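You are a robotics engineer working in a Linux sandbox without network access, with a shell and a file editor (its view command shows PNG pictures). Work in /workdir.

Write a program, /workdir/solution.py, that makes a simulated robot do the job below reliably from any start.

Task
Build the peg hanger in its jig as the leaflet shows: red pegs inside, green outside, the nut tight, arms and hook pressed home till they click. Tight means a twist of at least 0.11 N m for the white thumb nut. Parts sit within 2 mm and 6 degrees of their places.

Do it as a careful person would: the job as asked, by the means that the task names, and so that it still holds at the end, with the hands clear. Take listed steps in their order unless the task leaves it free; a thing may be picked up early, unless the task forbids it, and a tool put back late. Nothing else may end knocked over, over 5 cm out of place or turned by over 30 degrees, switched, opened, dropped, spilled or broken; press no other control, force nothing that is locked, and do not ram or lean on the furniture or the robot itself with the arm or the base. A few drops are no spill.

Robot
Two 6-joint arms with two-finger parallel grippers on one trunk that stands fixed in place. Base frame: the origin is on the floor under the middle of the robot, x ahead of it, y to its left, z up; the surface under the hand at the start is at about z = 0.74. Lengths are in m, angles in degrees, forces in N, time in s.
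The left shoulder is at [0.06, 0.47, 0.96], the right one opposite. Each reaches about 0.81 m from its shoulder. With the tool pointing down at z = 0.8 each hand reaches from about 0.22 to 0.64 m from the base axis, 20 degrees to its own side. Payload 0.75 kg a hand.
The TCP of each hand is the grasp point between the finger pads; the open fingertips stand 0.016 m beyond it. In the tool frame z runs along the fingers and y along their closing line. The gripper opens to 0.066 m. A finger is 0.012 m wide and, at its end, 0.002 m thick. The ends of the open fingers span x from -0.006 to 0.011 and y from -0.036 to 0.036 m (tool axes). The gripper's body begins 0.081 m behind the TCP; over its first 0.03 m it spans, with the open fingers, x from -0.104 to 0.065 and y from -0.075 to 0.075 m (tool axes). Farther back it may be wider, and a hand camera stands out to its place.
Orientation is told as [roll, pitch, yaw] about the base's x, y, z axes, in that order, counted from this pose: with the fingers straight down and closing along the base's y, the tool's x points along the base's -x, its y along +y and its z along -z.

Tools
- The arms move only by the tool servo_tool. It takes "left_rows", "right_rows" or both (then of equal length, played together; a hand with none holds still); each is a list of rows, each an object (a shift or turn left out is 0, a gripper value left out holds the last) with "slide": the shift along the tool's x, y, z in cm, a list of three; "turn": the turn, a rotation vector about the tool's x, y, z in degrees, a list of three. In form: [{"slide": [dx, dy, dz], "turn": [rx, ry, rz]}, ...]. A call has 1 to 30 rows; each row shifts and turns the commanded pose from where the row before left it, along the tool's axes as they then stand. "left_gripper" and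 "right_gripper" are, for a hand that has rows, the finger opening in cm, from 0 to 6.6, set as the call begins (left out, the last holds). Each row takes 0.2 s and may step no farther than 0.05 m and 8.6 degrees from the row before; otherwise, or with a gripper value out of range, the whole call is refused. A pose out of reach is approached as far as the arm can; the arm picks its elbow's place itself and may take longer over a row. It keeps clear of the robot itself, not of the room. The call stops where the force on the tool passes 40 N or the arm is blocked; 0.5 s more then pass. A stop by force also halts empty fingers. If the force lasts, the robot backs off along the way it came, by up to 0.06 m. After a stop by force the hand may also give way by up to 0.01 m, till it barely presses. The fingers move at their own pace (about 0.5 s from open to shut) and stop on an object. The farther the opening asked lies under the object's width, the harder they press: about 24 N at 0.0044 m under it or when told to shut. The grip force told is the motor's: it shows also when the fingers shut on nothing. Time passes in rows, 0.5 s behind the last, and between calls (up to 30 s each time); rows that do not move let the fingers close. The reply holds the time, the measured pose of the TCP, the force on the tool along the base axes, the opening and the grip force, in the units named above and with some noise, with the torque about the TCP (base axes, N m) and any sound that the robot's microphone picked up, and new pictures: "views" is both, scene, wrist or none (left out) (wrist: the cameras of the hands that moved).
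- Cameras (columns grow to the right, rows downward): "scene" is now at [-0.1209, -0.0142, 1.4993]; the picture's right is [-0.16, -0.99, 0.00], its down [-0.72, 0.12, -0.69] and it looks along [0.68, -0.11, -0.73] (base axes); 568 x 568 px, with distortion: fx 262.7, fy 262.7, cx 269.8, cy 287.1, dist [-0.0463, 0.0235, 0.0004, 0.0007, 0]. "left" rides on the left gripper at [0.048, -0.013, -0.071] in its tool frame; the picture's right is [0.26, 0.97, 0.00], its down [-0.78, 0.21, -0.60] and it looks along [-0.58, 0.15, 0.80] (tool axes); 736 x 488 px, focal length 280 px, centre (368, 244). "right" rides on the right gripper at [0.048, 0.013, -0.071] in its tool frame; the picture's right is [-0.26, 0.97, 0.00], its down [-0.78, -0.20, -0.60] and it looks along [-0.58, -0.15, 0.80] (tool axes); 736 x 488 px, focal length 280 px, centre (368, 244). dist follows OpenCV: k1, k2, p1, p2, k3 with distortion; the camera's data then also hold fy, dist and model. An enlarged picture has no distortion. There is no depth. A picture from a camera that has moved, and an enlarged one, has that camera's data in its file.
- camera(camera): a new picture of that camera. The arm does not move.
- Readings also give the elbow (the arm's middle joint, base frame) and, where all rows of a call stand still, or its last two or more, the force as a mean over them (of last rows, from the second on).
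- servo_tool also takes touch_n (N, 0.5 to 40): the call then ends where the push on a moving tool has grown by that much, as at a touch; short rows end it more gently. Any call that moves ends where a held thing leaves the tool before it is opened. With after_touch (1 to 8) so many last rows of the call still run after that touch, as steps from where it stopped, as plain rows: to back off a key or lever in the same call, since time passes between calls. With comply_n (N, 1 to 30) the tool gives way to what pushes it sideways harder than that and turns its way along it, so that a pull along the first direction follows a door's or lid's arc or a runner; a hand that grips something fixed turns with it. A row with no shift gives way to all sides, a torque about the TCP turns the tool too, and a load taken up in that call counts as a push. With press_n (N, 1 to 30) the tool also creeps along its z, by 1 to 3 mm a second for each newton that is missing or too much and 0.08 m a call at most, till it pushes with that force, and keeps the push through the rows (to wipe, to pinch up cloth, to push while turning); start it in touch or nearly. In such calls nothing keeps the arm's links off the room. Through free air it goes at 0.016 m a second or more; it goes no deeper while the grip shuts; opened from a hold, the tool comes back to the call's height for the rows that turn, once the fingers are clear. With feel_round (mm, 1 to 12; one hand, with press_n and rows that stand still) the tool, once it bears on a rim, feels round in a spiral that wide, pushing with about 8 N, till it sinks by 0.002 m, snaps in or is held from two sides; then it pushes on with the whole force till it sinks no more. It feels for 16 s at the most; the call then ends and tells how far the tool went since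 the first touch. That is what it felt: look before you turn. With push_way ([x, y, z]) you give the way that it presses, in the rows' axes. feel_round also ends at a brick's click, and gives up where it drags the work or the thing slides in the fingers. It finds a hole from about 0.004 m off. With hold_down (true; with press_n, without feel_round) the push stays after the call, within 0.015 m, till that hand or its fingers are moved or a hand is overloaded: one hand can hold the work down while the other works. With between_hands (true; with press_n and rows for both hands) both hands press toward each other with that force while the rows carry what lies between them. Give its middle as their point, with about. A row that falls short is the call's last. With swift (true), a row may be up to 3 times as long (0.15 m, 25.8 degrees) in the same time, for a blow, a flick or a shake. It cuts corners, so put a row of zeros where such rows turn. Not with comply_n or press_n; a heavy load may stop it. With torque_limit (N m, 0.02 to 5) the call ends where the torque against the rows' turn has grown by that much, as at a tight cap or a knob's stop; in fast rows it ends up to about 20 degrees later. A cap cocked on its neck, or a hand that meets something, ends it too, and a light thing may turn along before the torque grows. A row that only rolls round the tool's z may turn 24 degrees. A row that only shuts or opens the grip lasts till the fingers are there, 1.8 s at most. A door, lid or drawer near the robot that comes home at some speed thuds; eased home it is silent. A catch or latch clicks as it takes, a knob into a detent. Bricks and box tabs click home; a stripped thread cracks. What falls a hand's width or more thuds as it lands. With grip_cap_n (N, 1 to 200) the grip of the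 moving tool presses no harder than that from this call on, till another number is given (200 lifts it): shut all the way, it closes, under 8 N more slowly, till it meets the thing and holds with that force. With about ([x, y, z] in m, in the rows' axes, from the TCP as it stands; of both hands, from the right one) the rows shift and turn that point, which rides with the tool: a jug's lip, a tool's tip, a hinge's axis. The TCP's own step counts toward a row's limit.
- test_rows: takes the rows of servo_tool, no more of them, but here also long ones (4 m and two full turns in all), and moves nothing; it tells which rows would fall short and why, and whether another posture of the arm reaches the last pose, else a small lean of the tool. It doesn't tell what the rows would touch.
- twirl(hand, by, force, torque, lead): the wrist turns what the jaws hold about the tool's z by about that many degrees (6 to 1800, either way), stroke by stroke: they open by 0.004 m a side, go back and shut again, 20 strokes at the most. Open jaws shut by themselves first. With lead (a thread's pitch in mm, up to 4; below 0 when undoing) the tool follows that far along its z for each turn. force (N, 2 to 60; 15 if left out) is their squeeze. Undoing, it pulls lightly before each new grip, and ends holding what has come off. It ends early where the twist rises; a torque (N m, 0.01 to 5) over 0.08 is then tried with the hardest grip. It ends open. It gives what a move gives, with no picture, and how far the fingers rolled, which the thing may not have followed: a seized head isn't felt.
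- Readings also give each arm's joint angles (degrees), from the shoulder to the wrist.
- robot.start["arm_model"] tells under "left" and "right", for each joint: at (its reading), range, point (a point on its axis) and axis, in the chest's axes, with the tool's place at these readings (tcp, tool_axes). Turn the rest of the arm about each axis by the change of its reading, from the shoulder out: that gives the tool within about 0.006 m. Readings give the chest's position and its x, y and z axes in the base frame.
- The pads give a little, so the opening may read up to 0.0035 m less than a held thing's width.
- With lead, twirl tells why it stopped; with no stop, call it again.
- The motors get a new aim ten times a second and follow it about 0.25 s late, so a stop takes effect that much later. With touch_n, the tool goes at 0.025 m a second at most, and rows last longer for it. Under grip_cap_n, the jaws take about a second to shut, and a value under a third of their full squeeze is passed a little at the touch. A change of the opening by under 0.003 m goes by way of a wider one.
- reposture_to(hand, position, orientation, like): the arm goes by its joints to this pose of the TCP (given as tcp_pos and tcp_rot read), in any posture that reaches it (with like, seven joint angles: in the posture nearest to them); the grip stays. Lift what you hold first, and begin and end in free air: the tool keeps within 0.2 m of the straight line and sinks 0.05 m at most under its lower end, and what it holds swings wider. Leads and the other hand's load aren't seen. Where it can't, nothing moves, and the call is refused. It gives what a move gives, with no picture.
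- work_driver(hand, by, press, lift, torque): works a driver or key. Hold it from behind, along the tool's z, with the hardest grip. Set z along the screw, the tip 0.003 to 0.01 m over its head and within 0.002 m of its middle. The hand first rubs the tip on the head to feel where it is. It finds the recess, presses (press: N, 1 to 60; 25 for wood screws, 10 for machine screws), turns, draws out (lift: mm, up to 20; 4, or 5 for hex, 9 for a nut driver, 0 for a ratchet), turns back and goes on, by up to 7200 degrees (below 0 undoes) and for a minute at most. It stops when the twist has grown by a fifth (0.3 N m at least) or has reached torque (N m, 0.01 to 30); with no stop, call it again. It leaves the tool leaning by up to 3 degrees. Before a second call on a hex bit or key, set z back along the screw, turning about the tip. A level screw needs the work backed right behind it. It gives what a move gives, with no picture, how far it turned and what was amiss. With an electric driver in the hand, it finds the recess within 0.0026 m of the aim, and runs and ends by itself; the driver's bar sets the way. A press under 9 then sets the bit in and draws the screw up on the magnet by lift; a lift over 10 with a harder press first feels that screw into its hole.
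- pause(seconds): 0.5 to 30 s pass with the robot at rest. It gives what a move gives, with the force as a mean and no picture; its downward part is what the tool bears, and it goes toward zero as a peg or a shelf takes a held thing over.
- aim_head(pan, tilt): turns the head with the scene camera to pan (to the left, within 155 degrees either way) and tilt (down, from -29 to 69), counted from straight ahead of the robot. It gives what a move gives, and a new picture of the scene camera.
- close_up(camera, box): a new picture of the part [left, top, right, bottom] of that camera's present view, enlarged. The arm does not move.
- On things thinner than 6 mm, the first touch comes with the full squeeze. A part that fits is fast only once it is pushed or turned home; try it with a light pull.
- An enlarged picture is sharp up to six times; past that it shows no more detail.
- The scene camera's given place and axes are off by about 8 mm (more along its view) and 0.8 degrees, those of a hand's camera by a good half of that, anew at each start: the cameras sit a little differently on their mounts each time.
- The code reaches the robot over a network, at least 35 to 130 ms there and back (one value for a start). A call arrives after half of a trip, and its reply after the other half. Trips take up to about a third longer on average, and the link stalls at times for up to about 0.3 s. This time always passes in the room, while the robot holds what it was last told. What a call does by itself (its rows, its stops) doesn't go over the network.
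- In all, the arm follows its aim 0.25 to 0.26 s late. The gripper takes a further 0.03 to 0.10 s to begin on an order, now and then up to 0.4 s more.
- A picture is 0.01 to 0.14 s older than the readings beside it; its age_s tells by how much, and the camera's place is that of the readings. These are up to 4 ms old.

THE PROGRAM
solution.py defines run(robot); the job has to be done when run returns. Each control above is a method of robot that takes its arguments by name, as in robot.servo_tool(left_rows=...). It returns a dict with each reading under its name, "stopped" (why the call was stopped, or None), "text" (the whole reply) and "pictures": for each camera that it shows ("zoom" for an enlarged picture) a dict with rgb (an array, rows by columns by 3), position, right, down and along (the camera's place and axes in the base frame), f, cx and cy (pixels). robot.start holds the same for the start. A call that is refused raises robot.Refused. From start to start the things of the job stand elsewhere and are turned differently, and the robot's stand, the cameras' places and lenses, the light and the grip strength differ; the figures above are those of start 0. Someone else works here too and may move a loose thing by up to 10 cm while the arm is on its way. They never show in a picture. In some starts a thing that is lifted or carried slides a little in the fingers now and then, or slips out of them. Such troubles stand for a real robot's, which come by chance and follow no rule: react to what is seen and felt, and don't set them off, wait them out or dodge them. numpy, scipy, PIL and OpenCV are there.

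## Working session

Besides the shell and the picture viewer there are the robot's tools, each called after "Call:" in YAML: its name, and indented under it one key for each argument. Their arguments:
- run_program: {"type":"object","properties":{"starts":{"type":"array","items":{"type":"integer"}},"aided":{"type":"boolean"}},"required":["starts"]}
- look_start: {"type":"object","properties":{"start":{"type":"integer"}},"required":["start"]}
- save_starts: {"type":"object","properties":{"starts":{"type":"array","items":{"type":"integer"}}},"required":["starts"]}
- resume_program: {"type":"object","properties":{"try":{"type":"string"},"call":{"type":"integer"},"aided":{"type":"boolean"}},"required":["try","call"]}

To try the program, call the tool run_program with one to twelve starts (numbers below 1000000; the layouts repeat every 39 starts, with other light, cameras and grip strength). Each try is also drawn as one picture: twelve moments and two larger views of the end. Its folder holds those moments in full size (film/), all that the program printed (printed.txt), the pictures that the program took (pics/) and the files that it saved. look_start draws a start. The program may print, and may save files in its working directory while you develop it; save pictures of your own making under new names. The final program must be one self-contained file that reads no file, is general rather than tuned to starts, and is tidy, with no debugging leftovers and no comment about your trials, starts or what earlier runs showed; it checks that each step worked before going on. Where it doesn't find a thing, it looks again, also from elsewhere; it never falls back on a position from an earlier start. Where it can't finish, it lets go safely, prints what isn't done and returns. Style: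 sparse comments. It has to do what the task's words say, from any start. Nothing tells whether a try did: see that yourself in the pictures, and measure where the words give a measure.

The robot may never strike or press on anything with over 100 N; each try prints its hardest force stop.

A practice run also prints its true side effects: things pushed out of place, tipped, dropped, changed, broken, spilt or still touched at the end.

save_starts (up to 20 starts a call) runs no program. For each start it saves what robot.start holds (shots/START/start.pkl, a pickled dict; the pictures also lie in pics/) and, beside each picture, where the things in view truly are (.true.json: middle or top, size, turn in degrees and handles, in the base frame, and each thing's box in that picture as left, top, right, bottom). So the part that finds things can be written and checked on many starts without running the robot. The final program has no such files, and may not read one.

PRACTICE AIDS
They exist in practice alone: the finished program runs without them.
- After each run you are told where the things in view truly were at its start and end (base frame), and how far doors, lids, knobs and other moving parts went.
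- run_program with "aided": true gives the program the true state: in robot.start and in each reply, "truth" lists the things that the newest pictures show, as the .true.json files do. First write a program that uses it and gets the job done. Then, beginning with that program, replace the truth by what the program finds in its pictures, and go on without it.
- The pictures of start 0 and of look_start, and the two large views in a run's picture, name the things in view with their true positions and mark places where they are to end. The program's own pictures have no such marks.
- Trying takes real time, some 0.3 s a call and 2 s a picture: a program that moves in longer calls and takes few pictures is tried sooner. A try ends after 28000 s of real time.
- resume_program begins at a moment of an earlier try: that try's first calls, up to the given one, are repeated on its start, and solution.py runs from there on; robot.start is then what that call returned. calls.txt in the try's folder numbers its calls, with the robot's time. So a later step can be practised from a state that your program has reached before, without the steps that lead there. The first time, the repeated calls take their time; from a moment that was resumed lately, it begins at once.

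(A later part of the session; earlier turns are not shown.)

Call:
run_program:
  starts: [118,120,164,273,331,241,197,243,248,167,323,163]

```text
start 118: the program ran to its end; ended at 1400 s after 864 calls; force stops 0; side effects: none; picture: runs/034_start118/film.png
truly, at the start (base frame, m): white hanger arm middle [0.616, 0.241, 0.759], turned 2.0 degrees; red hanging peg middle [0.52, -0.376, 0.792], turned -90.0 degrees; green hanging peg middle [0.6, -0.376, 0.792], turned -90.0 degrees; white hanger arm middle [0.618, 0.181, 0.759], turned 2.0 degrees; red hanging peg middle [0.52, -0.426, 0.792], turned -90.0 degrees; green hanging peg middle [0.6, -0.426, 0.792], turned -90.0 degrees; white hanger arm middle [0.619, 0.121, 0.759], turned 2.0 degrees; red hanging peg middle [0.52, -0.476, 0.792], turned -90.0 degrees; green hanging peg middle [0.6, -0.476, 0.792], turned -90.0 degrees; white hanger arm middle [0.621, 0.061, 0.759], turned 2.0 degrees; red hanging peg middle [0.519, -0.526, 0.792], turned -90.0 degrees; green hanging peg middle [0.599, -0.526, 0.792], turned -90.0 degrees; purple cover disc middle [0.498, 0.227, 0.754], turned 92.0 degrees; white thumb nut middle [0.5, 0.147, 0.755], turned 92.0 degrees; purple swivel hook middle [0.502, 0.067, 0.795], turned -88.0 degrees; peg board middle [0.57, -0.451, 0.777], turned -90.0 degrees
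truly, at the end (base frame, m): white hanger arm middle [0.628, -0.149, 0.83], turned 2.0 degrees; red hanging peg middle [0.625, -0.149, 0.817], turned -86.0 degrees; green hanging peg middle [0.677, -0.148, 0.817], turned -95.0 degrees; white hanger arm middle [0.552, -0.077, 0.83], turned 91.0 degrees; red hanging peg middle [0.551, -0.08, 0.817], turned -87.0 degrees; green hanging peg middle [0.551, -0.027, 0.817], turned -88.0 degrees; white hanger arm middle [0.556, -0.226, 0.83], turned -88.0 degrees; red hanging peg middle [0.556, -0.223, 0.817], turned -89.0 degrees; green hanging peg middle [0.557, -0.275, 0.817], turned 91.0 degrees; white hanger arm middle [0.479, -0.153, 0.83], turned -179.0 degrees; red hanging peg middle [0.482, -0.153, 0.817], turned -90.0 degrees; green hanging peg middle [0.43, -0.155, 0.817], turned -88.0 degrees; purple cover disc middle [0.554, -0.152, 0.845], turned -27.0 degrees; white thumb nut middle [0.554, -0.152, 0.857], turned -102.0 degrees; purple swivel hook middle [0.554, -0.152, 0.913], turned -89.0 degrees; dish cloth middle [0.316, 0.494, 0.74], its own corners [[0.189, 0.624, 0.741], [0.184, 0.375, 0.741], [0.437, 0.368, 0.741], [0.441, 0.617, 0.741]], 100% lying open

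start 120: the program ran to its end; ended at 1425 s after 846 calls; force stops 0; side effects: none; picture: runs/034_start120/film.png
truly, at the start (base frame, m): white hanger arm middle [0.613, 0.245, 0.759], turned 0.0 degrees; red hanging peg middle [0.524, -0.375, 0.792], turned -89.0 degrees; green hanging peg middle [0.604, -0.374, 0.792], turned -89.0 degrees; white hanger arm middle [0.613, 0.185, 0.759], turned 0.0 degrees; red hanging peg middle [0.525, -0.425, 0.792], turned -89.0 degrees; green hanging peg middle [0.605, -0.424, 0.792], turned -89.0 degrees; white hanger arm middle [0.613, 0.125, 0.759], turned 0.0 degrees; red hanging peg middle [0.526, -0.475, 0.792], turned -89.0 degrees; green hanging peg middle [0.606, -0.474, 0.792], turned -89.0 degrees; white hanger arm middle [0.613, 0.065, 0.759], turned 0.0 degrees; red hanging peg middle [0.526, -0.525, 0.792], turned -89.0 degrees; green hanging peg middle [0.606, -0.524, 0.792], turned -89.0 degrees; purple cover disc middle [0.495, 0.235, 0.754], turned 90.0 degrees; white thumb nut middle [0.495, 0.155, 0.755], turned 90.0 degrees; purple swivel hook middle [0.495, 0.075, 0.795], turned -90.0 degrees; purple hanger hub middle [0.555, -0.15, 0.84], turned -90.0 degrees
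truly, at the end (base frame, m): white hanger arm middle [0.629, -0.152, 0.83], turned -2.0 degrees; red hanging peg middle [0.627, -0.152, 0.817], turned 89.0 degrees; green hanging peg middle [0.679, -0.154, 0.817], turned -91.0 degrees; white hanger arm middle [0.557, -0.076, 0.83], turned 88.0 degrees; red hanging peg middle [0.557, -0.079, 0.817], turned 90.0 degrees; green hanging peg middle [0.558, -0.026, 0.817], turned -93.0 degrees; white hanger arm middle [0.553, -0.225, 0.83], turned -91.0 degrees; red hanging peg middle [0.554, -0.222, 0.817], turned 90.0 degrees; green hanging peg middle [0.551, -0.274, 0.817], turned -90.0 degrees; white hanger arm middle [0.48, -0.148, 0.83], turned 178.0 degrees; red hanging peg middle [0.483, -0.148, 0.817], turned -92.0 degrees; green hanging peg middle [0.43, -0.146, 0.817], turned -92.0 degrees; purple cover disc middle [0.555, -0.151, 0.845], turned -74.0 degrees; white thumb nut middle [0.555, -0.15, 0.857], turned 132.0 degrees; purple swivel hook middle [0.555, -0.15, 0.913], turned -92.0 degrees; dish cloth middle [0.316, 0.494, 0.74], its own corners [[0.188, 0.624, 0.741], [0.184, 0.375, 0.741], [0.437, 0.368, 0.741], [0.441, 0.618, 0.741]], 100% lying open

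start 164: the program ran to its end; ended at 1416 s after 833 calls; force stops 0; side effects: none; picture: runs/034_start164/film.png
truly, at the start (base frame, m): white hanger arm middle [0.616, 0.254, 0.759], turned -3.0 degrees; red hanging peg middle [0.52, -0.377, 0.792], turned -89.0 degrees; green hanging peg middle [0.6, -0.376, 0.792], turned -89.0 degrees; white hanger arm middle [0.613, 0.194, 0.759], turned -3.0 degrees; red hanging peg middle [0.521, -0.427, 0.792], turned -89.0 degrees; green hanging peg middle [0.601, -0.426, 0.792], turned -89.0 degrees; white hanger arm middle [0.61, 0.134, 0.759], turned -3.0 degrees; red hanging peg middle [0.522, -0.477, 0.792], turned -89.0 degrees; green hanging peg middle [0.602, -0.476, 0.792], turned -89.0 degrees; white hanger arm middle [0.608, 0.074, 0.759], turned -3.0 degrees; red hanging peg middle [0.524, -0.527, 0.792], turned -89.0 degrees; green hanging peg middle [0.604, -0.526, 0.792], turned -89.0 degrees; purple cover disc middle [0.497, 0.249, 0.754], turned 87.0 degrees; white thumb nut middle [0.494, 0.169, 0.755], turned 87.0 degrees; purple swivel hook middle [0.49, 0.089, 0.795], turned -93.0 degrees; arm board middle [0.573, 0.166, 0.75], turned -93.0 degrees
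truly, at the end (base frame, m): white hanger arm middle [0.629, -0.151, 0.83], turned 0.0 degrees; red hanging peg middle [0.627, -0.151, 0.817], turned -89.0 degrees; green hanging peg middle [0.678, -0.151, 0.817], turned -89.0 degrees; white hanger arm middle [0.555, -0.076, 0.83], turned 90.0 degrees; red hanging peg middle [0.555, -0.078, 0.817], turned -92.0 degrees; green hanging peg middle [0.555, -0.027, 0.817], turned -91.0 degrees; white hanger arm middle [0.555, -0.225, 0.83], turned -90.0 degrees; red hanging peg middle [0.555, -0.222, 0.817], turned 90.0 degrees; green hanging peg middle [0.555, -0.274, 0.817], turned 92.0 degrees; white hanger arm middle [0.48, -0.151, 0.83], turned -179.0 degrees; red hanging peg middle [0.483, -0.152, 0.817], turned 92.0 degrees; green hanging peg middle [0.43, -0.151, 0.817], turned 91.0 degrees; purple cover disc middle [0.555, -0.151, 0.845], turned -135.0 degrees; white thumb nut middle [0.554, -0.15, 0.857], turned -134.0 degrees; purple swivel hook middle [0.554, -0.151, 0.913], turned -90.0 degrees; dish cloth middle [0.316, 0.494, 0.74], its own corners [[0.188, 0.624, 0.741], [0.184, 0.375, 0.741], [0.437, 0.368, 0.741], [0.441, 0.618, 0.741]], 100% lying open

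start 273: the program ran to its end; ended at 1379 s after 850 calls; force stops 0; side effects: none; picture: runs/034_start273/film.png
truly, at the start (base frame, m): white hanger arm middle [0.619, 0.25, 0.759], turned -1.0 degrees; red hanging peg middle [0.511, -0.37, 0.792], turned -91.0 degrees; green hanging peg middle [0.591, -0.37, 0.792], turned -91.0 degrees; white hanger arm middle [0.618, 0.19, 0.759], turned -1.0 degrees; red hanging peg middle [0.511, -0.42, 0.792], turned -91.0 degrees; green hanging peg middle [0.591, -0.42, 0.792], turned -91.0 degrees; white hanger arm middle [0.617, 0.13, 0.759], turned -1.0 degrees; red hanging peg middle [0.51, -0.47, 0.792], turned -91.0 degrees; green hanging peg middle [0.59, -0.47, 0.792], turned -91.0 degrees; white hanger arm middle [0.616, 0.07, 0.759], turned -1.0 degrees; red hanging peg middle [0.51, -0.52, 0.792], turned -91.0 degrees; green hanging peg middle [0.59, -0.52, 0.792], turned -91.0 degrees; purple cover disc middle [0.501, 0.242, 0.754], turned 89.0 degrees; white thumb nut middle [0.499, 0.162, 0.755], turned 89.0 degrees; purple swivel hook middle [0.498, 0.081, 0.795], turned -91.0 degrees; peg board middle [0.561, -0.445, 0.777], turned -91.0 degrees
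truly, at the end (base frame, m): white hanger arm middle [0.628, -0.151, 0.83], turned 0.0 degrees; red hanging peg middle [0.626, -0.151, 0.817], turned -90.0 degrees; green hanging peg middle [0.678, -0.151, 0.817], turned -90.0 degrees; white hanger arm middle [0.555, -0.076, 0.83], turned 89.0 degrees; red hanging peg middle [0.555, -0.079, 0.817], turned 90.0 degrees; green hanging peg middle [0.557, -0.027, 0.817], turned -90.0 degrees; white hanger arm middle [0.554, -0.225, 0.83], turned -90.0 degrees; red hanging peg middle [0.553, -0.223, 0.817], turned -90.0 degrees; green hanging peg middle [0.553, -0.274, 0.817], turned -89.0 degrees; white hanger arm middle [0.479, -0.15, 0.83], turned 179.0 degrees; red hanging peg middle [0.482, -0.15, 0.817], turned 89.0 degrees; green hanging peg middle [0.43, -0.149, 0.817], turned -90.0 degrees; purple cover disc middle [0.554, -0.151, 0.845], turned 153.0 degrees; white thumb nut middle [0.554, -0.151, 0.857], turned 95.0 degrees; purple swivel hook middle [0.554, -0.151, 0.913], turned -90.0 degrees; dish cloth middle [0.316, 0.494, 0.74], its own corners [[0.188, 0.624, 0.741], [0.184, 0.375, 0.741], [0.437, 0.368, 0.741], [0.441, 0.618, 0.741]], 100% lying open

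start 331: the program ran to its end; ended at 1351 s after 821 calls; force stops 0; side effects: none; picture: runs/034_start331/film.png
truly, at the start (base frame, m): white hanger arm middle [0.609, 0.252, 0.759], turned 4.0 degrees; red hanging peg middle [0.518, -0.371, 0.792], turned -90.0 degrees; green hanging peg middle [0.598, -0.371, 0.792], turned -90.0 degrees; white hanger arm middle [0.613, 0.193, 0.759], turned 4.0 degrees; red hanging peg middle [0.518, -0.421, 0.792], turned -90.0 degrees; green hanging peg middle [0.598, -0.421, 0.792], turned -90.0 degrees; white hanger arm middle [0.617, 0.133, 0.759], turned 4.0 degrees; red hanging peg middle [0.518, -0.471, 0.792], turned -90.0 degrees; green hanging peg middle [0.598, -0.471, 0.792], turned -90.0 degrees; white hanger arm middle [0.621, 0.073, 0.759], turned 4.0 degrees; red hanging peg middle [0.519, -0.521, 0.792], turned -90.0 degrees; green hanging peg middle [0.599, -0.521, 0.792], turned -90.0 degrees; purple cover disc middle [0.491, 0.234, 0.754], turned 94.0 degrees; white thumb nut middle [0.496, 0.155, 0.755], turned 94.0 degrees; purple swivel hook middle [0.502, 0.075, 0.795], turned -86.0 degrees; peg board middle [0.568, -0.446, 0.777], turned -90.0 degrees
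truly, at the end (base frame, m): white hanger arm middle [0.628, -0.15, 0.83], turned 1.0 degrees; red hanging peg middle [0.625, -0.15, 0.817], turned -90.0 degrees; green hanging peg middle [0.678, -0.15, 0.817], turned -90.0 degrees; white hanger arm middle [0.554, -0.077, 0.83], turned 90.0 degrees; red hanging peg middle [0.554, -0.079, 0.817], turned 92.0 degrees; green hanging peg middle [0.554, -0.027, 0.817], turned -90.0 degrees; white hanger arm middle [0.554, -0.226, 0.83], turned -90.0 degrees; red hanging peg middle [0.554, -0.223, 0.817], turned 90.0 degrees; green hanging peg middle [0.553, -0.275, 0.817], turned -90.0 degrees; white hanger arm middle [0.479, -0.151, 0.83], turned 180.0 degrees; red hanging peg middle [0.482, -0.151, 0.817], turned 91.0 degrees; green hanging peg middle [0.43, -0.152, 0.817], turned 89.0 degrees; purple cover disc middle [0.553, -0.152, 0.845], turned 127.0 degrees; white thumb nut middle [0.554, -0.151, 0.857], turned -133.0 degrees; purple swivel hook middle [0.554, -0.151, 0.913], turned -90.0 degrees; dish cloth middle [0.316, 0.494, 0.74], its own corners [[0.188, 0.624, 0.741], [0.184, 0.375, 0.741], [0.437, 0.368, 0.741], [0.441, 0.618, 0.741]], 100% lying open

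start 241: the program ran to its end; ended at 1471 s after 899 calls; force stops 0; side effects: none; picture: runs/034_start241/film.png
truly, at the start (base frame, m): white hanger arm middle [0.614, 0.245, 0.759], turned 0.0 degrees; red hanging peg middle [0.506, -0.384, 0.792], turned -86.0 degrees; green hanging peg middle [0.586, -0.378, 0.792], turned -86.0 degrees; white hanger arm middle [0.614, 0.185, 0.759], turned 0.0 degrees; red hanging peg middle [0.51, -0.434, 0.792], turned -86.0 degrees; green hanging peg middle [0.59, -0.427, 0.792], turned -86.0 degrees; white hanger arm middle [0.614, 0.125, 0.759], turned 0.0 degrees; red hanging peg middle [0.514, -0.483, 0.792], turned -86.0 degrees; green hanging peg middle [0.594, -0.477, 0.792], turned -86.0 degrees; white hanger arm middle [0.614, 0.065, 0.759], turned 0.0 degrees; red hanging peg middle [0.518, -0.533, 0.792], turned -86.0 degrees; green hanging peg middle [0.598, -0.527, 0.792], turned -86.0 degrees; purple cover disc middle [0.495, 0.235, 0.754], turned 90.0 degrees; white thumb nut middle [0.495, 0.155, 0.755], turned 90.0 degrees; purple swivel hook middle [0.495, 0.075, 0.795], turned -90.0 degrees; peg board middle [0.562, -0.455, 0.777], turned -86.0 degrees
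truly, at the end (base frame, m): white hanger arm middle [0.625, -0.152, 0.83], turned 1.0 degrees; red hanging peg middle [0.623, -0.152, 0.817], turned -88.0 degrees; green hanging peg middle [0.675, -0.151, 0.817], turned -89.0 degrees; white hanger arm middle [0.55, -0.078, 0.83], turned 90.0 degrees; red hanging peg middle [0.55, -0.081, 0.817], turned -89.0 degrees; green hanging peg middle [0.55, -0.029, 0.817], turned -89.0 degrees; white hanger arm middle [0.552, -0.227, 0.83], turned -89.0 degrees; red hanging peg middle [0.551, -0.224, 0.817], turned -88.0 degrees; green hanging peg middle [0.552, -0.276, 0.817], turned -89.0 degrees; white hanger arm middle [0.476, -0.153, 0.83], turned -180.0 degrees; red hanging peg middle [0.479, -0.153, 0.817], turned -89.0 degrees; green hanging peg middle [0.427, -0.153, 0.817], turned -90.0 degrees; purple cover disc middle [0.55, -0.153, 0.845], turned -107.0 degrees; white thumb nut middle [0.551, -0.153, 0.857], turned 165.0 degrees; purple swivel hook middle [0.551, -0.153, 0.913], turned -90.0 degrees; dish cloth middle [0.316, 0.494, 0.74], its own corners [[0.189, 0.624, 0.741], [0.184, 0.375, 0.741], [0.437, 0.368, 0.741], [0.441, 0.617, 0.741]], 100% lying open
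303 Trying again: the cover disc slipped out.
391 Trying again: the thumb nut is not where it was.
760 Trying again: the green peg is not seated.

start 197: the program ran to its end; ended at 1356 s after 833 calls; force stops 0; side effects: none; picture: runs/034_start197/film.png
truly, at the start (base frame, m): white hanger arm middle [0.62, 0.255, 0.759], turned -4.0 degrees; red hanging peg middle [0.521, -0.367, 0.792], turned -94.0 degrees; green hanging peg middle [0.601, -0.373, 0.792], turned -94.0 degrees; white hanger arm middle [0.615, 0.195, 0.759], turned -4.0 degrees; red hanging peg middle [0.517, -0.417, 0.792], turned -94.0 degrees; green hanging peg middle [0.597, -0.423, 0.792], turned -94.0 degrees; white hanger arm middle [0.611, 0.135, 0.759], turned -4.0 degrees; red hanging peg middle [0.513, -0.467, 0.792], turned -94.0 degrees; green hanging peg middle [0.593, -0.473, 0.792], turned -94.0 degrees; white hanger arm middle [0.607, 0.076, 0.759], turned -4.0 degrees; red hanging peg middle [0.509, -0.517, 0.792], turned -94.0 degrees; green hanging peg middle [0.589, -0.523, 0.792], turned -94.0 degrees; purple cover disc middle [0.501, 0.254, 0.754], turned 86.0 degrees; white thumb nut middle [0.495, 0.174, 0.755], turned 86.0 degrees; purple swivel hook middle [0.489, 0.094, 0.795], turned -94.0 degrees; peg board middle [0.565, -0.446, 0.777], turned -94.0 degrees
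truly, at the end (base frame, m): white hanger arm middle [0.628, -0.148, 0.83], turned 2.0 degrees; red hanging peg middle [0.625, -0.148, 0.817], turned -88.0 degrees; green hanging peg middle [0.677, -0.147, 0.817], turned -87.0 degrees; white hanger arm middle [0.551, -0.076, 0.83], turned 92.0 degrees; red hanging peg middle [0.551, -0.079, 0.817], turned -88.0 degrees; green hanging peg middle [0.549, -0.027, 0.817], turned -88.0 degrees; white hanger arm middle [0.556, -0.225, 0.83], turned -88.0 degrees; red hanging peg middle [0.556, -0.223, 0.817], turned 93.0 degrees; green hanging peg middle [0.557, -0.275, 0.817], turned 91.0 degrees; white hanger arm middle [0.479, -0.153, 0.83], turned -178.0 degrees; red hanging peg middle [0.481, -0.153, 0.817], turned -87.0 degrees; green hanging peg middle [0.43, -0.154, 0.817], turned -88.0 degrees; purple cover disc middle [0.552, -0.151, 0.845], turned -78.0 degrees; white thumb nut middle [0.553, -0.151, 0.857], turned -84.0 degrees; purple swivel hook middle [0.553, -0.151, 0.913], turned -88.0 degrees; dish cloth middle [0.316, 0.494, 0.74], its own corners [[0.188, 0.624, 0.741], [0.184, 0.375, 0.741], [0.437, 0.368, 0.741], [0.441, 0.618, 0.741]], 100% lying open

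start 243: the program ran to its end; ended at 1459 s after 849 calls; force stops 0; side effects: none; picture: runs/034_start243/film.png
truly, at the start (base frame, m): white hanger arm middle [0.609, 0.245, 0.759], turned 3.0 degrees; red hanging peg middle [0.519, -0.38, 0.792], turned -86.0 degrees; green hanging peg middle [0.598, -0.374, 0.792], turned -86.0 degrees; white hanger arm middle [0.612, 0.185, 0.759], turned 3.0 degrees; red hanging peg middle [0.522, -0.43, 0.792], turned -86.0 degrees; green hanging peg middle [0.602, -0.424, 0.792], turned -86.0 degrees; white hanger arm middle [0.615, 0.125, 0.759], turned 3.0 degrees; red hanging peg middle [0.526, -0.48, 0.792], turned -86.0 degrees; green hanging peg middle [0.606, -0.474, 0.792], turned -86.0 degrees; white hanger arm middle [0.619, 0.065, 0.759], turned 3.0 degrees; red hanging peg middle [0.53, -0.53, 0.792], turned -86.0 degrees; green hanging peg middle [0.61, -0.524, 0.792], turned -86.0 degrees; purple cover disc middle [0.491, 0.229, 0.754], turned 93.0 degrees; white thumb nut middle [0.496, 0.149, 0.755], turned 93.0 degrees; purple swivel hook middle [0.5, 0.069, 0.795], turned -87.0 degrees; orange t-shirt middle [0.611, 0.479, 0.775], its own corners (two of the hem, then the upper outer ends) [[0.583, 0.445, 0.746], [0.594, 0.503, 0.745], [0.579, 0.565, 0.745], [0.648, 0.431, 0.745]], the middle of its top edge [0.627, 0.535, 0.766], 20% lying open
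truly, at the end (base frame, m): white hanger arm middle [0.628, -0.152, 0.83], turned 0.0 degrees; red hanging peg middle [0.626, -0.152, 0.817], turned -90.0 degrees; green hanging peg middle [0.678, -0.152, 0.817], turned -91.0 degrees; white hanger arm middle [0.553, -0.077, 0.83], turned 90.0 degrees; red hanging peg middle [0.553, -0.08, 0.817], turned 90.0 degrees; green hanging peg middle [0.553, -0.028, 0.817], turned -90.0 degrees; white hanger arm middle [0.553, -0.226, 0.83], turned -91.0 degrees; red hanging peg middle [0.553, -0.223, 0.817], turned -91.0 degrees; green hanging peg middle [0.551, -0.275, 0.817], turned -91.0 degrees; white hanger arm middle [0.479, -0.152, 0.83], turned 180.0 degrees; red hanging peg middle [0.482, -0.151, 0.817], turned -89.0 degrees; green hanging peg middle [0.429, -0.152, 0.817], turned 91.0 degrees; purple cover disc middle [0.554, -0.152, 0.845], turned 123.0 degrees; white thumb nut middle [0.553, -0.152, 0.857], turned 75.0 degrees; purple swivel hook middle [0.553, -0.152, 0.913], turned -90.0 degrees; dish cloth middle [0.316, 0.494, 0.74], its own corners [[0.189, 0.624, 0.741], [0.184, 0.375, 0.741], [0.437, 0.368, 0.741], [0.441, 0.617, 0.741]], 100% lying open

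start 248: the program ran to its end; ended at 1377 s after 814 calls; force stops 0; side effects: none; picture: runs/034_start248/film.png
truly, at the start (base frame, m): white hanger arm middle [0.609, 0.253, 0.759], turned 3.0 degrees; red hanging peg middle [0.517, -0.382, 0.792], turned -83.0 degrees; green hanging peg middle [0.596, -0.372, 0.792], turned -83.0 degrees; white hanger arm middle [0.612, 0.193, 0.759], turned 3.0 degrees; red hanging peg middle [0.523, -0.431, 0.792], turned -83.0 degrees; green hanging peg middle [0.603, -0.421, 0.792], turned -83.0 degrees; white hanger arm middle [0.615, 0.133, 0.759], turned 3.0 degrees; red hanging peg middle [0.53, -0.481, 0.792], turned -83.0 degrees; green hanging peg middle [0.609, -0.471, 0.792], turned -83.0 degrees; white hanger arm middle [0.618, 0.073, 0.759], turned 3.0 degrees; red hanging peg middle [0.536, -0.531, 0.792], turned -83.0 degrees; green hanging peg middle [0.616, -0.52, 0.792], turned -83.0 degrees; purple cover disc middle [0.491, 0.237, 0.754], turned 93.0 degrees; white thumb nut middle [0.495, 0.157, 0.755], turned 93.0 degrees; purple swivel hook middle [0.499, 0.077, 0.795], turned -87.0 degrees; purple hanger hub middle [0.555, -0.15, 0.84], turned -90.0 degrees
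truly, at the end (base frame, m): white hanger arm middle [0.626, -0.151, 0.83], turned 1.0 degrees; red hanging peg middle [0.623, -0.151, 0.817], turned 90.0 degrees; green hanging peg middle [0.676, -0.151, 0.817], turned -89.0 degrees; white hanger arm middle [0.551, -0.078, 0.83], turned 91.0 degrees; red hanging peg middle [0.551, -0.081, 0.817], turned -89.0 degrees; green hanging peg middle [0.55, -0.029, 0.817], turned -94.0 degrees; white hanger arm middle [0.553, -0.227, 0.83], turned -89.0 degrees; red hanging peg middle [0.552, -0.224, 0.817], turned 91.0 degrees; green hanging peg middle [0.553, -0.277, 0.817], turned 91.0 degrees; white hanger arm middle [0.477, -0.152, 0.83], turned 180.0 degrees; red hanging peg middle [0.48, -0.153, 0.817], turned -91.0 degrees; green hanging peg middle [0.428, -0.153, 0.817], turned 90.0 degrees; purple cover disc middle [0.552, -0.153, 0.845], turned 125.0 degrees; white thumb nut middle [0.552, -0.152, 0.857], turned 138.0 degrees; purple swivel hook middle [0.552, -0.153, 0.913], turned -90.0 degrees; dish cloth middle [0.316, 0.494, 0.74], its own corners [[0.188, 0.624, 0.741], [0.184, 0.375, 0.741], [0.437, 0.368, 0.741], [0.441, 0.618, 0.741]], 100% lying open

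start 167: the program ran to its end; ended at 1406 s after 838 calls; force stops 0; side effects: none; picture: runs/034_start167/film.png
truly, at the start (base frame, m): white hanger arm middle [0.614, 0.245, 0.759], turned 0.0 degrees; red hanging peg middle [0.523, -0.379, 0.792], turned -95.0 degrees; green hanging peg middle [0.603, -0.385, 0.792], turned -95.0 degrees; white hanger arm middle [0.614, 0.185, 0.759], turned 0.0 degrees; red hanging peg middle [0.519, -0.428, 0.792], turned -95.0 degrees; green hanging peg middle [0.598, -0.435, 0.792], turned -95.0 degrees; white hanger arm middle [0.614, 0.125, 0.759], turned 0.0 degrees; red hanging peg middle [0.514, -0.478, 0.792], turned -95.0 degrees; green hanging peg middle [0.594, -0.485, 0.792], turned -95.0 degrees; white hanger arm middle [0.614, 0.065, 0.759], turned 0.0 degrees; red hanging peg middle [0.51, -0.528, 0.792], turned -95.0 degrees; green hanging peg middle [0.59, -0.535, 0.792], turned -95.0 degrees; purple cover disc middle [0.495, 0.235, 0.754], turned 90.0 degrees; white thumb nut middle [0.495, 0.155, 0.755], turned 90.0 degrees; purple swivel hook middle [0.495, 0.075, 0.795], turned -90.0 degrees; arm board middle [0.575, 0.155, 0.75], turned -90.0 degrees
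truly, at the end (base frame, m): white hanger arm middle [0.628, -0.152, 0.83], turned -1.0 degrees; red hanging peg middle [0.625, -0.151, 0.817], turned -90.0 degrees; green hanging peg middle [0.677, -0.152, 0.817], turned -92.0 degrees; white hanger arm middle [0.555, -0.076, 0.83], turned 89.0 degrees; red hanging peg middle [0.555, -0.08, 0.817], turned -91.0 degrees; green hanging peg middle [0.555, -0.027, 0.817], turned -91.0 degrees; white hanger arm middle [0.552, -0.226, 0.83], turned -91.0 degrees; red hanging peg middle [0.553, -0.223, 0.817], turned 90.0 degrees; green hanging peg middle [0.551, -0.275, 0.817], turned 88.0 degrees; white hanger arm middle [0.479, -0.15, 0.83], turned 179.0 degrees; red hanging peg middle [0.482, -0.15, 0.817], turned -90.0 degrees; green hanging peg middle [0.43, -0.149, 0.817], turned -90.0 degrees; purple cover disc middle [0.553, -0.152, 0.845], turned -87.0 degrees; white thumb nut middle [0.553, -0.151, 0.857], turned -46.0 degrees; purple swivel hook middle [0.553, -0.151, 0.913], turned -91.0 degrees; dish cloth middle [0.316, 0.494, 0.74], its own corners [[0.189, 0.624, 0.741], [0.184, 0.375, 0.741], [0.437, 0.368, 0.741], [0.441, 0.617, 0.741]], 100% lying open
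209 Trying again: the arm has slid in the fingers.

start 323: the program ran to its end; ended at 1363 s after 833 calls; force stops 0; side effects: none; picture: runs/034_start323/film.png
truly, at the start (base frame, m): white hanger arm middle [0.613, 0.245, 0.759], turned 0.0 degrees; red hanging peg middle [0.523, -0.378, 0.792], turned -95.0 degrees; green hanging peg middle [0.603, -0.385, 0.792], turned -95.0 degrees; white hanger arm middle [0.613, 0.185, 0.759], turned 0.0 degrees; red hanging peg middle [0.519, -0.428, 0.792], turned -95.0 degrees; green hanging peg middle [0.598, -0.435, 0.792], turned -95.0 degrees; white hanger arm middle [0.613, 0.125, 0.759], turned 0.0 degrees; red hanging peg middle [0.515, -0.478, 0.792], turned -95.0 degrees; green hanging peg middle [0.594, -0.485, 0.792], turned -95.0 degrees; white hanger arm middle [0.613, 0.065, 0.759], turned 0.0 degrees; red hanging peg middle [0.51, -0.528, 0.792], turned -95.0 degrees; green hanging peg middle [0.59, -0.535, 0.792], turned -95.0 degrees; purple cover disc middle [0.495, 0.235, 0.754], turned 90.0 degrees; white thumb nut middle [0.495, 0.155, 0.755], turned 90.0 degrees; purple swivel hook middle [0.495, 0.075, 0.795], turned -90.0 degrees; peg board middle [0.566, -0.457, 0.777], turned -95.0 degrees
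truly, at the end (base frame, m): white hanger arm middle [0.628, -0.153, 0.83], turned -2.0 degrees; red hanging peg middle [0.626, -0.153, 0.817], turned -91.0 degrees; green hanging peg middle [0.678, -0.155, 0.817], turned -92.0 degrees; white hanger arm middle [0.557, -0.076, 0.83], turned 87.0 degrees; red hanging peg middle [0.557, -0.078, 0.817], turned -93.0 degrees; green hanging peg middle [0.559, -0.027, 0.817], turned -92.0 degrees; white hanger arm middle [0.551, -0.225, 0.83], turned -92.0 degrees; red hanging peg middle [0.551, -0.223, 0.817], turned 89.0 degrees; green hanging peg middle [0.549, -0.274, 0.817], turned -92.0 degrees; white hanger arm middle [0.48, -0.148, 0.83], turned 178.0 degrees; red hanging peg middle [0.482, -0.148, 0.817], turned 88.0 degrees; green hanging peg middle [0.43, -0.146, 0.817], turned -92.0 degrees; purple cover disc middle [0.554, -0.151, 0.845], turned 123.0 degrees; white thumb nut middle [0.554, -0.151, 0.857], turned -24.0 degrees; purple swivel hook middle [0.554, -0.151, 0.913], turned -92.0 degrees; dish cloth middle [0.316, 0.494, 0.74], its own corners [[0.188, 0.624, 0.741], [0.184, 0.375, 0.741], [0.437, 0.368, 0.741], [0.441, 0.618, 0.741]], 100% lying open

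start 163: the program ran to its end; ended at 1376 s after 812 calls; force stops 0; side effects: none; picture: runs/034_start163/film.png
truly, at the start (base frame, m): white hanger arm middle [0.614, 0.245, 0.759], turned 0.0 degrees; red hanging peg middle [0.506, -0.384, 0.792], turned -86.0 degrees; green hanging peg middle [0.586, -0.378, 0.792], turned -86.0 degrees; white hanger arm middle [0.614, 0.185, 0.759], turned 0.0 degrees; red hanging peg middle [0.51, -0.434, 0.792], turned -86.0 degrees; green hanging peg middle [0.59, -0.427, 0.792], turned -86.0 degrees; white hanger arm middle [0.614, 0.125, 0.759], turned 0.0 degrees; red hanging peg middle [0.514, -0.483, 0.792], turned -86.0 degrees; green hanging peg middle [0.594, -0.477, 0.792], turned -86.0 degrees; white hanger arm middle [0.614, 0.065, 0.759], turned 0.0 degrees; red hanging peg middle [0.518, -0.533, 0.792], turned -86.0 degrees; green hanging peg middle [0.598, -0.527, 0.792], turned -86.0 degrees; purple cover disc middle [0.495, 0.235, 0.754], turned 90.0 degrees; white thumb nut middle [0.495, 0.155, 0.755], turned 90.0 degrees; purple swivel hook middle [0.495, 0.075, 0.795], turned -90.0 degrees; purple hanger hub middle [0.555, -0.15, 0.84], turned -90.0 degrees
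truly, at the end (base frame, m): white hanger arm middle [0.628, -0.151, 0.83], turned 0.0 degrees; red hanging peg middle [0.626, -0.151, 0.817], turned -90.0 degrees; green hanging peg middle [0.678, -0.151, 0.817], turned -90.0 degrees; white hanger arm middle [0.555, -0.077, 0.83], turned 89.0 degrees; red hanging peg middle [0.555, -0.079, 0.817], turned 91.0 degrees; green hanging peg middle [0.555, -0.027, 0.817], turned -91.0 degrees; white hanger arm middle [0.554, -0.226, 0.83], turned -90.0 degrees; red hanging peg middle [0.554, -0.223, 0.817], turned -92.0 degrees; green hanging peg middle [0.554, -0.275, 0.817], turned 89.0 degrees; white hanger arm middle [0.479, -0.15, 0.83], turned 179.0 degrees; red hanging peg middle [0.482, -0.15, 0.817], turned -90.0 degrees; green hanging peg middle [0.43, -0.149, 0.817], turned 89.0 degrees; purple cover disc middle [0.554, -0.152, 0.845], turned 84.0 degrees; white thumb nut middle [0.554, -0.151, 0.857], turned 125.0 degrees; purple swivel hook middle [0.554, -0.151, 0.913], turned -91.0 degrees; dish cloth middle [0.316, 0.494, 0.74], its own corners [[0.189, 0.624, 0.741], [0.184, 0.375, 0.741], [0.437, 0.368, 0.741], [0.441, 0.617, 0.741]], 100% lying open
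```

```bash
cd /workdir; cp -r dev tmp/dev_034; f=runs/034_start118/trace.txt; n=$(grep -n ">> FIT green" $f | head -2 | cut -d: -f1 | tr '\n' ' '); set -- $n; sed -n "$1,$2p" $f | grep -v "see .* \(arm\|red peg\|cover\|thumb\|hub\)" | cut -c1-190; grep "est green\|est red\|est arm" $f
```

```text
 682 >> FIT green peg 
 682 >> FIND hook
 683 left move  at [ 337.   498.5 1011.1] err [-3.1  0.1  1.2] mm [-0.2 -0.4  0.5] deg w 66.1 F [3.9 0.3 1. ] Tz 0.04 
 684    see scene hook 1.0 [ 0. -0. -0.] mm [ 0.  0. -0.] deg 
 684 >> FIND green peg
 685    see scene green peg 0.93 [-0.3  0.9 -0.7] mm [ 0.1 -0.  -0. ] deg 
 685 PLAN green peg Carry 8.2 right at [ 593.5 -377.5  816.9] w 21.8 pick lean 40 yaw 43 goal [ 671.1 -149.5  841.3] yaw 2 lean 39
 685 >> PICK green peg 
 686 right move  at [ 589.9 -382.3  885.8] err [ 1.3 -0.   0.1] mm [-0.3 -0.2  0. ] deg w 65.5 F [-4.4 -0.2  1. ] Tz 0.02 
 686 >> SEIZE green peg right   
 687    see right green peg 1.0 [ 0.9 -0.9 -1.4] mm [ 0.  -0.1 -0. ] deg 
 688 right move  at [ 588.4 -381.3  854.4] err [ 0.1  0.8 -1.4] mm [-0.   0.1  0.1] deg w 35.7 F [-0.3 -0.1  2.2] Tz 0.03 
 689    see right green peg 0.98 [ 0.2 -0.4  0.3] mm [ 0.   0.6 -0. ] deg 
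 690 right move  at [ 589.3 -380.8  836.1] err [1.  1.4 0.4] mm [-0.  -0.1 -0. ] deg w 35.7 F [-1.6  0.4  2.2] Tz -0.00 
 691 right trim  at [ 589.  -381.3  835.3]  w 35.7 F [-0.2 -0.7  1. ] Tz -0.01 asked [-1.  -1.4 -0.5]
 691 right settle True at [ 589.  -381.3  835.3] err [ 0.7  0.9 -0.4] mm [-0.2 -0.  -0.1] deg w 35.7 F [-0.2 -0.7  1. ] Tz -0.01 
 692 right grip  at [ 589.4 -381.2  835.4]  w 20.6 F [1.2 0.2 1.1] Tz 0.03 
 693 right move  at [ 589.4 -380.9  903. ] err [0.  0.3 1.6] mm [ 0.3 -0.1 -0.2] deg w 20.6 F [ 0.   0.2 -3.2] Tz 0.04 
 694    see right green peg 1.0 [ 0.3 -0.3  1.4] mm [-0.   0.   0.7] deg 
 694 >> ENTER right 
 695 right move  at [ 663.6 -151.9  938.9] err [-2.7 -0.3  2.4] mm [ 0.2 -0.1  0.2] deg w 20.6 F [2.  0.9 1. ] Tz 0.02 
 696 left move  at [520.    3.9 958.7] err [ 2.3 -2.3  2. ] mm [-0.6 -0.5 -0.3] deg w 66.1 F [-2.2  1.8  0.1] Tz -0.01 
 697    see right green peg 1.0 [-0.1 -0.1  0.2] mm [ 0.2  0.8 -0.2] deg 
 698    see left green peg 1.0 [-1.1  1.  -0.4] mm [-0.1 -0.1  0.1] deg 
 699 right move  at [ 666.5 -151.5  930. ] err [0.3 0.2 6.7] mm [ 0.3 -0.4  0.4] deg w 20.6 F [-1.6 -1.3  0.8] Tz 0.00 
 700    see right green peg 0.96 [ 0.  -0.1  0.3] mm [ 0.   0.5 -0.2] deg 
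 701    see left green peg 0.99 [-0.5  0.1  0.2] mm [ 0.  -0.1 -0. ] deg 
 702 right move  at [ 668.1 -151.7  927.7] err [1.8 0.  5.4] mm [ 0.7 -0.4 -0.2] deg w 20.6 F [1.3 0.1 1.4] Tz -0.03 
 703 right move  at [ 667.5 -152.6  926.6] err [ 1.2 -0.9  4.3] mm [ 0.3 -0.3 -0.3] deg w 20.6 F [-6.2 -2.7  0.2] Tz 0.09 
 704 right trim  at [ 666.8 -152.7  924.9]  w 20.6 F [0.8 0.3 1.9] Tz 0.05 asked [-1.6  0.5 -4.4]
 705 right trim  at [ 665.9 -152.3  920.7]  w 20.6 F [1.9 0.3 2.3] Tz 0.03 asked [-0.5  0.8 -2.7]
 705 right settle True at [ 665.9 -152.3  920.7] err [-0.3 -0.5 -1.6] mm [-0.  -0.1  0.5] deg w 20.6 F [1.9 0.3 2.3] Tz 0.03 
 706 right move  at [ 667.3 -152.1  916. ] err [ 1.  -0.1  2.8] mm [ 0.2 -0.1  0. ] deg w 20.6 F [-0.3 -0.5  0. ] Tz -0.04 
 706 REL green peg tip [ 1.2  0.  55.8] turn [ 0.2 -0.1  0. ]
 707 right trim  at [ 666.7 -152.3  915. ]  w 20.6 F [-5.8 -1.2 -0.4] Tz -0.07 asked [-1.7 -0.2 -1. ]
 707 REL green peg tip [ 0.4 -0.1 54.7] turn [ 0.2 -0.   0. ]
 708    see right green peg 0.96 [ 0.  -0.1  0.3] mm [ 0.1  0.5 -0.2] deg 
 709    see left green peg 0.99 [-1.  -0.6  0.6] mm [ 0.  -0.4 -0. ] deg 
 709 REL green peg tip [-1.3 -0.7 53.8] turn [-0.1  0.2  0.2]
 709 >> LOWER right  
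 710 right move  at [ 668.3 -151.5  910. ] err [1.7 0.8 5.3] mm [-0.1 -0.   0.3] deg w 20.6 F [0.9 1.1 2.1] Tz 0.03 
 710 REL green peg tip [ 1.8  0.5 49.7] turn [-0.1 -0.1  0.3]
 711 right move  at [ 668.  -151.6  901. ] err [1.4 0.9 6.9] mm [ 0.1 -0.5  0.5] deg w 20.6 F [1.2 1.1 2.4] Tz -0.03 
 711 REL green peg tip [ 2.1  0.8 40.8] turn [ 0.1 -0.5  0.5]
 712 right move  at [ 666.5 -151.5  885.9] err [-0.1  1.3  2.4] mm [0.2 0.  0.6] deg w 20.6 F [-1.9 -0.9  2.7] Tz -0.02 
 712 REL green peg tip [-0.2  1.5 25.6] turn [0.2 0.  0.6]
 713 right move  at [ 667.9 -152.8  875.1] err [1.3 0.3 2.2] mm [-0.  -0.2 -0.1] deg w 20.6 F [2.2 0.1 1.8] Tz -0.02 
 713 REL green peg tip [ 1.6  0.2 14.8] turn [-0.  -0.2 -0.1]
 714 right move  at [ 668.3 -151.6  867. ] err [1.7 1.8 4.7] mm [ 0.4 -0.3  0. ] deg w 20.6 F [1.  0.1 6.2] Tz 0.05 
 714 REL green peg tip [2.2 2.2 6.9] turn [ 0.4 -0.3  0. ]
 715 right grip  at [ 667.6 -152.2  864.7]  w 31.6 F [1.6 0.7 2.2] Tz 0.08 
 716 right move  at [ 667.9 -151.5  912.8] err [ 0.4  0.7 -1.9] mm [0.3 0.3 0. ] deg w 31.6 F [ 2.  -0.1 -2.2] Tz -0.01 
 717    see right green peg 1.0 [-0.2  0.1 -0.1] mm [-0.6  0.1  0.5] deg 
 718    see left green peg 0.97 [-0.3  0.2 -0.2] mm [ 0.9 -3.4  1.8] deg 
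 719 right move  at [ 340.6 -499.3 1009.5] err [ 0.5 -1.2 -0.4] mm [ 0.2 -0.5 -0.5] deg w 31.6 F [ 3.6 -0.4  0.5] Tz -0.09 
 719 CKPT c0719
 719 >> FIT green peg 
 864   est arm [ 622.  -151.   830.9] yaw 1.4 tilt 1.4
 864   est arm [546.4 -78.  830.8] yaw 90.9 tilt 1.1
 864   est arm [ 549.  -226.9  831.2] yaw -88.9 tilt 1.6
 864   est arm [ 472.9 -154.1  830.9] yaw -179.0 tilt 1.2
 864   est red peg [ 619.4 -150.9  818.1] yaw 2.5 tilt 0.2
 864   est red peg [545.9 -81.1 818.6] yaw 1.0 tilt 0.4
 864   est red peg [ 548.9 -223.9  819.1] yaw -0.3 tilt 0.3
 864   est red peg [ 475.3 -154.   819.1] yaw -0.1 tilt 0.3
 864   est green peg [ 671.3 -150.2  818.5] yaw -3.4 tilt 0.5
 864   est green peg [545.5 -28.6 818.4] yaw 1.3 tilt 0.3
 864   est green peg [ 549.8 -276.   819.1] yaw 179.3 tilt 0.2
 864   est green peg [ 424.1 -155.1  818.6] yaw 1.9 tilt 0.4
```

```bash
cd /workdir; f=runs/034_start248/trace.txt; n=$(grep -n ">> FIT green" $f | sed -n 2,3p | cut -d: -f1 | tr '\n' ' '); set -- $n; sed -n "$1,$2p" $f | grep -v "see .* \(arm\|red peg\|cover\|thumb\|hub\)" | cut -c1-190 | sed -n '/>> ENTER/,$p'; grep "est green" $f; ls runs/034_start248
```

```text
 691 >> ENTER right 
 692 right move  at [546.9 -31.8 936.8] err [ 1.3 -1.1  3. ] mm [ 0.2 -0.2 -0.3] deg w 20.3 F [4.8 5.5 0.8] Tz -0.09 
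 693 left move  at [393.8 132.4 938.8] err [-0.3  0.7 -0.9] mm [ 0.3  0.5 -0.4] deg w 66.0 F [-3.3  2.9 -0.1] Tz -0.03 
 694    see right green peg 0.95 [ 0.  -0.2  0.3] mm [ 0.2 -0.1  0. ] deg 
 695    see left green peg 0.96 [-0.1 -0.   0.2] mm [ 0.1 -0.8  0.4] deg 
 696 right move  at [547.8 -31.6 922.1] err [ 2.1 -0.7  1.1] mm [-0.1 -0.2 -0.2] deg w 20.3 F [4.2 5.2 0.4] Tz 0.04 
 697    see right green peg 0.97 [ 0.  -0.   0.1] mm [ 0.1  0.5 -0.2] deg 
 698    see left green peg 0.99 [-0.   0.   0.2] mm [ 0.  -0.8  0.2] deg 
 699 right trim  at [546.2 -32.1 915.6]  w 20.3 F [5.6 5.8 0.6] Tz 0.03 asked [-1.4  1.4 -1.8]
 700 right trim  at [545.2 -32.5 915.1]  w 20.3 F [-0.2  0.3 -2. ] Tz 0.07 asked [0.2 1.6 4.4]
 701 right trim  at [547.5 -29.3 923.2]  w 20.3 F [ 4.1  4.5 -1.1] Tz 0.04 asked [1.6 2.1 4.9]
 702 right trim  at [547.1 -30.4 921.1]  w 20.3 F [7.  7.3 1.1] Tz -0.04 asked [-1.6 -2.2 -3.3]
 702 right settle True at [547.1 -30.4 921.1] err [1.1 0.7 1.2] mm [0.1 0.2 0.1] deg w 20.3 F [7.  7.3 1.1] Tz -0.04 
 703 right move  at [545.9 -31.9 904.8] err [-0.  -0.9 -6.1] mm [-0.1  0.2  0.2] deg w 20.3 F [ 8.3  7.7 -0.7] Tz -0.02 
 703 REL green peg tip [-0.5 -1.  46.9] turn [-0.1  0.2  0.2]
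 704    see right green peg 0.98 [-0.   0.   0.1] mm [-0.2  0.4  0.1] deg 
 705    see left green peg 0.94 [-0.1 -0.1  0. ] mm [ 0.2 -1.   0.1] deg 
 705 REL green peg tip [-0.6 -1.2 46.8] turn [ 0.1  0.4 -0.6]
 705 >> LOWER right  
 706 right move  at [546.4 -31.6 899.3] err [ 0.4 -0.6 -3. ] mm [-0.1 -0.1 -0.1] deg w 20.3 F [5.2 5.3 0.1] Tz 0.06 
 706 REL green peg tip [ 0.4 -0.8 41.4] turn [-0.1 -0.1 -0.1]
 707 right move  at [546.8 -31.7 892.5] err [ 0.6 -0.7  0.8] mm [ 0.1 -0.5  0. ] deg w 20.3 F [1.1 1.4 1.5] Tz -0.01 
 707 REL green peg tip [ 1.2 -0.5 34.6] turn [ 0.1 -0.5 -0. ]
 708 right move  at [547.2 -31.7 881.7] err [ 0.7 -0.7  0.6] mm [ 0.1 -0.5  0. ] deg w 20.3 F [0.5 0.7 2.6] Tz -0.03 
 708 REL green peg tip [ 1.3 -0.5 23.8] turn [ 0.1 -0.5  0. ]
 709 right move  at [548.  -31.1 870.4] err [ 1.3 -0.1 -0.1] mm [ 0.1 -0.5 -0. ] deg w 20.3 F [1.1 0.7 1.8] Tz -0.07 
 709 REL green peg tip [ 2.   0.  12.5] turn [ 0.1 -0.5 -0. ]
 710 right move  at [546.5 -30.8 858.3] err [-0.5  0.3 -1.6] mm [ 0.1  0.1 -0.3] deg w 20.3 F [-6.1 -5.1  1.7] Tz 0.04 
 710 REL green peg tip [-0.7  0.4  0.4] turn [ 0.1  0.1 -0.3]
 711 right grip  at [546.  -30.5 858.2]  w 32.3 F [-1.8 -2.1  0.2] Tz 0.02 
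 712 right move  at [546.  -32.4 901.4] err [ 0.1 -1.9 -6.8] mm [-0.6  0.1 -0.1] deg w 32.3 F [ 0.8 -0.3 -2.9] Tz 0.07 
 713    see right green peg 0.95 [-0.3  0.5 -0.6] mm [ 1.6  1.1 -0.2] deg 
 714    see left green peg 0.97 [ 0.  -0.2 -0.2] mm [ 0.3 -0.9  0.1] deg 
 715 right move  at [ 340.2 -498.9 1008.7] err [ 0.3 -0.8 -1.2] mm [ 0.3 -0.2  0. ] deg w 32.3 F [4.  0.1 0.9] Tz 0.07 
 715 CKPT c0715
 715 >> FIT green peg 
 814   est green peg [ 676.6 -152.4  817.2] yaw 0.6 tilt 0.4
 814   est green peg [551.3 -29.8 817.5] yaw 0.3 tilt 0.2
 814   est green peg [ 552.8 -277.5  817.5] yaw 179.7 tilt 0.2
 814   est green peg [ 428.5 -153.2  817.3] yaw 179.3 tilt 0.4
c0066.ckpt
c0114.ckpt
c0175.ckpt
c0233.ckpt
c0285.ckpt
c0343.ckpt
c0395.ckpt
c0501.ckpt
c0535.ckpt
c0570.ckpt
c0607.ckpt
c0643.ckpt
c0679.ckpt
c0715.ckpt
c0749.ckpt
c0782.ckpt
c0811.ckpt
calls.txt
film
film.png
log.pkl
pics
printed.txt
solution.py
trace.txt
tracks.pkl
```

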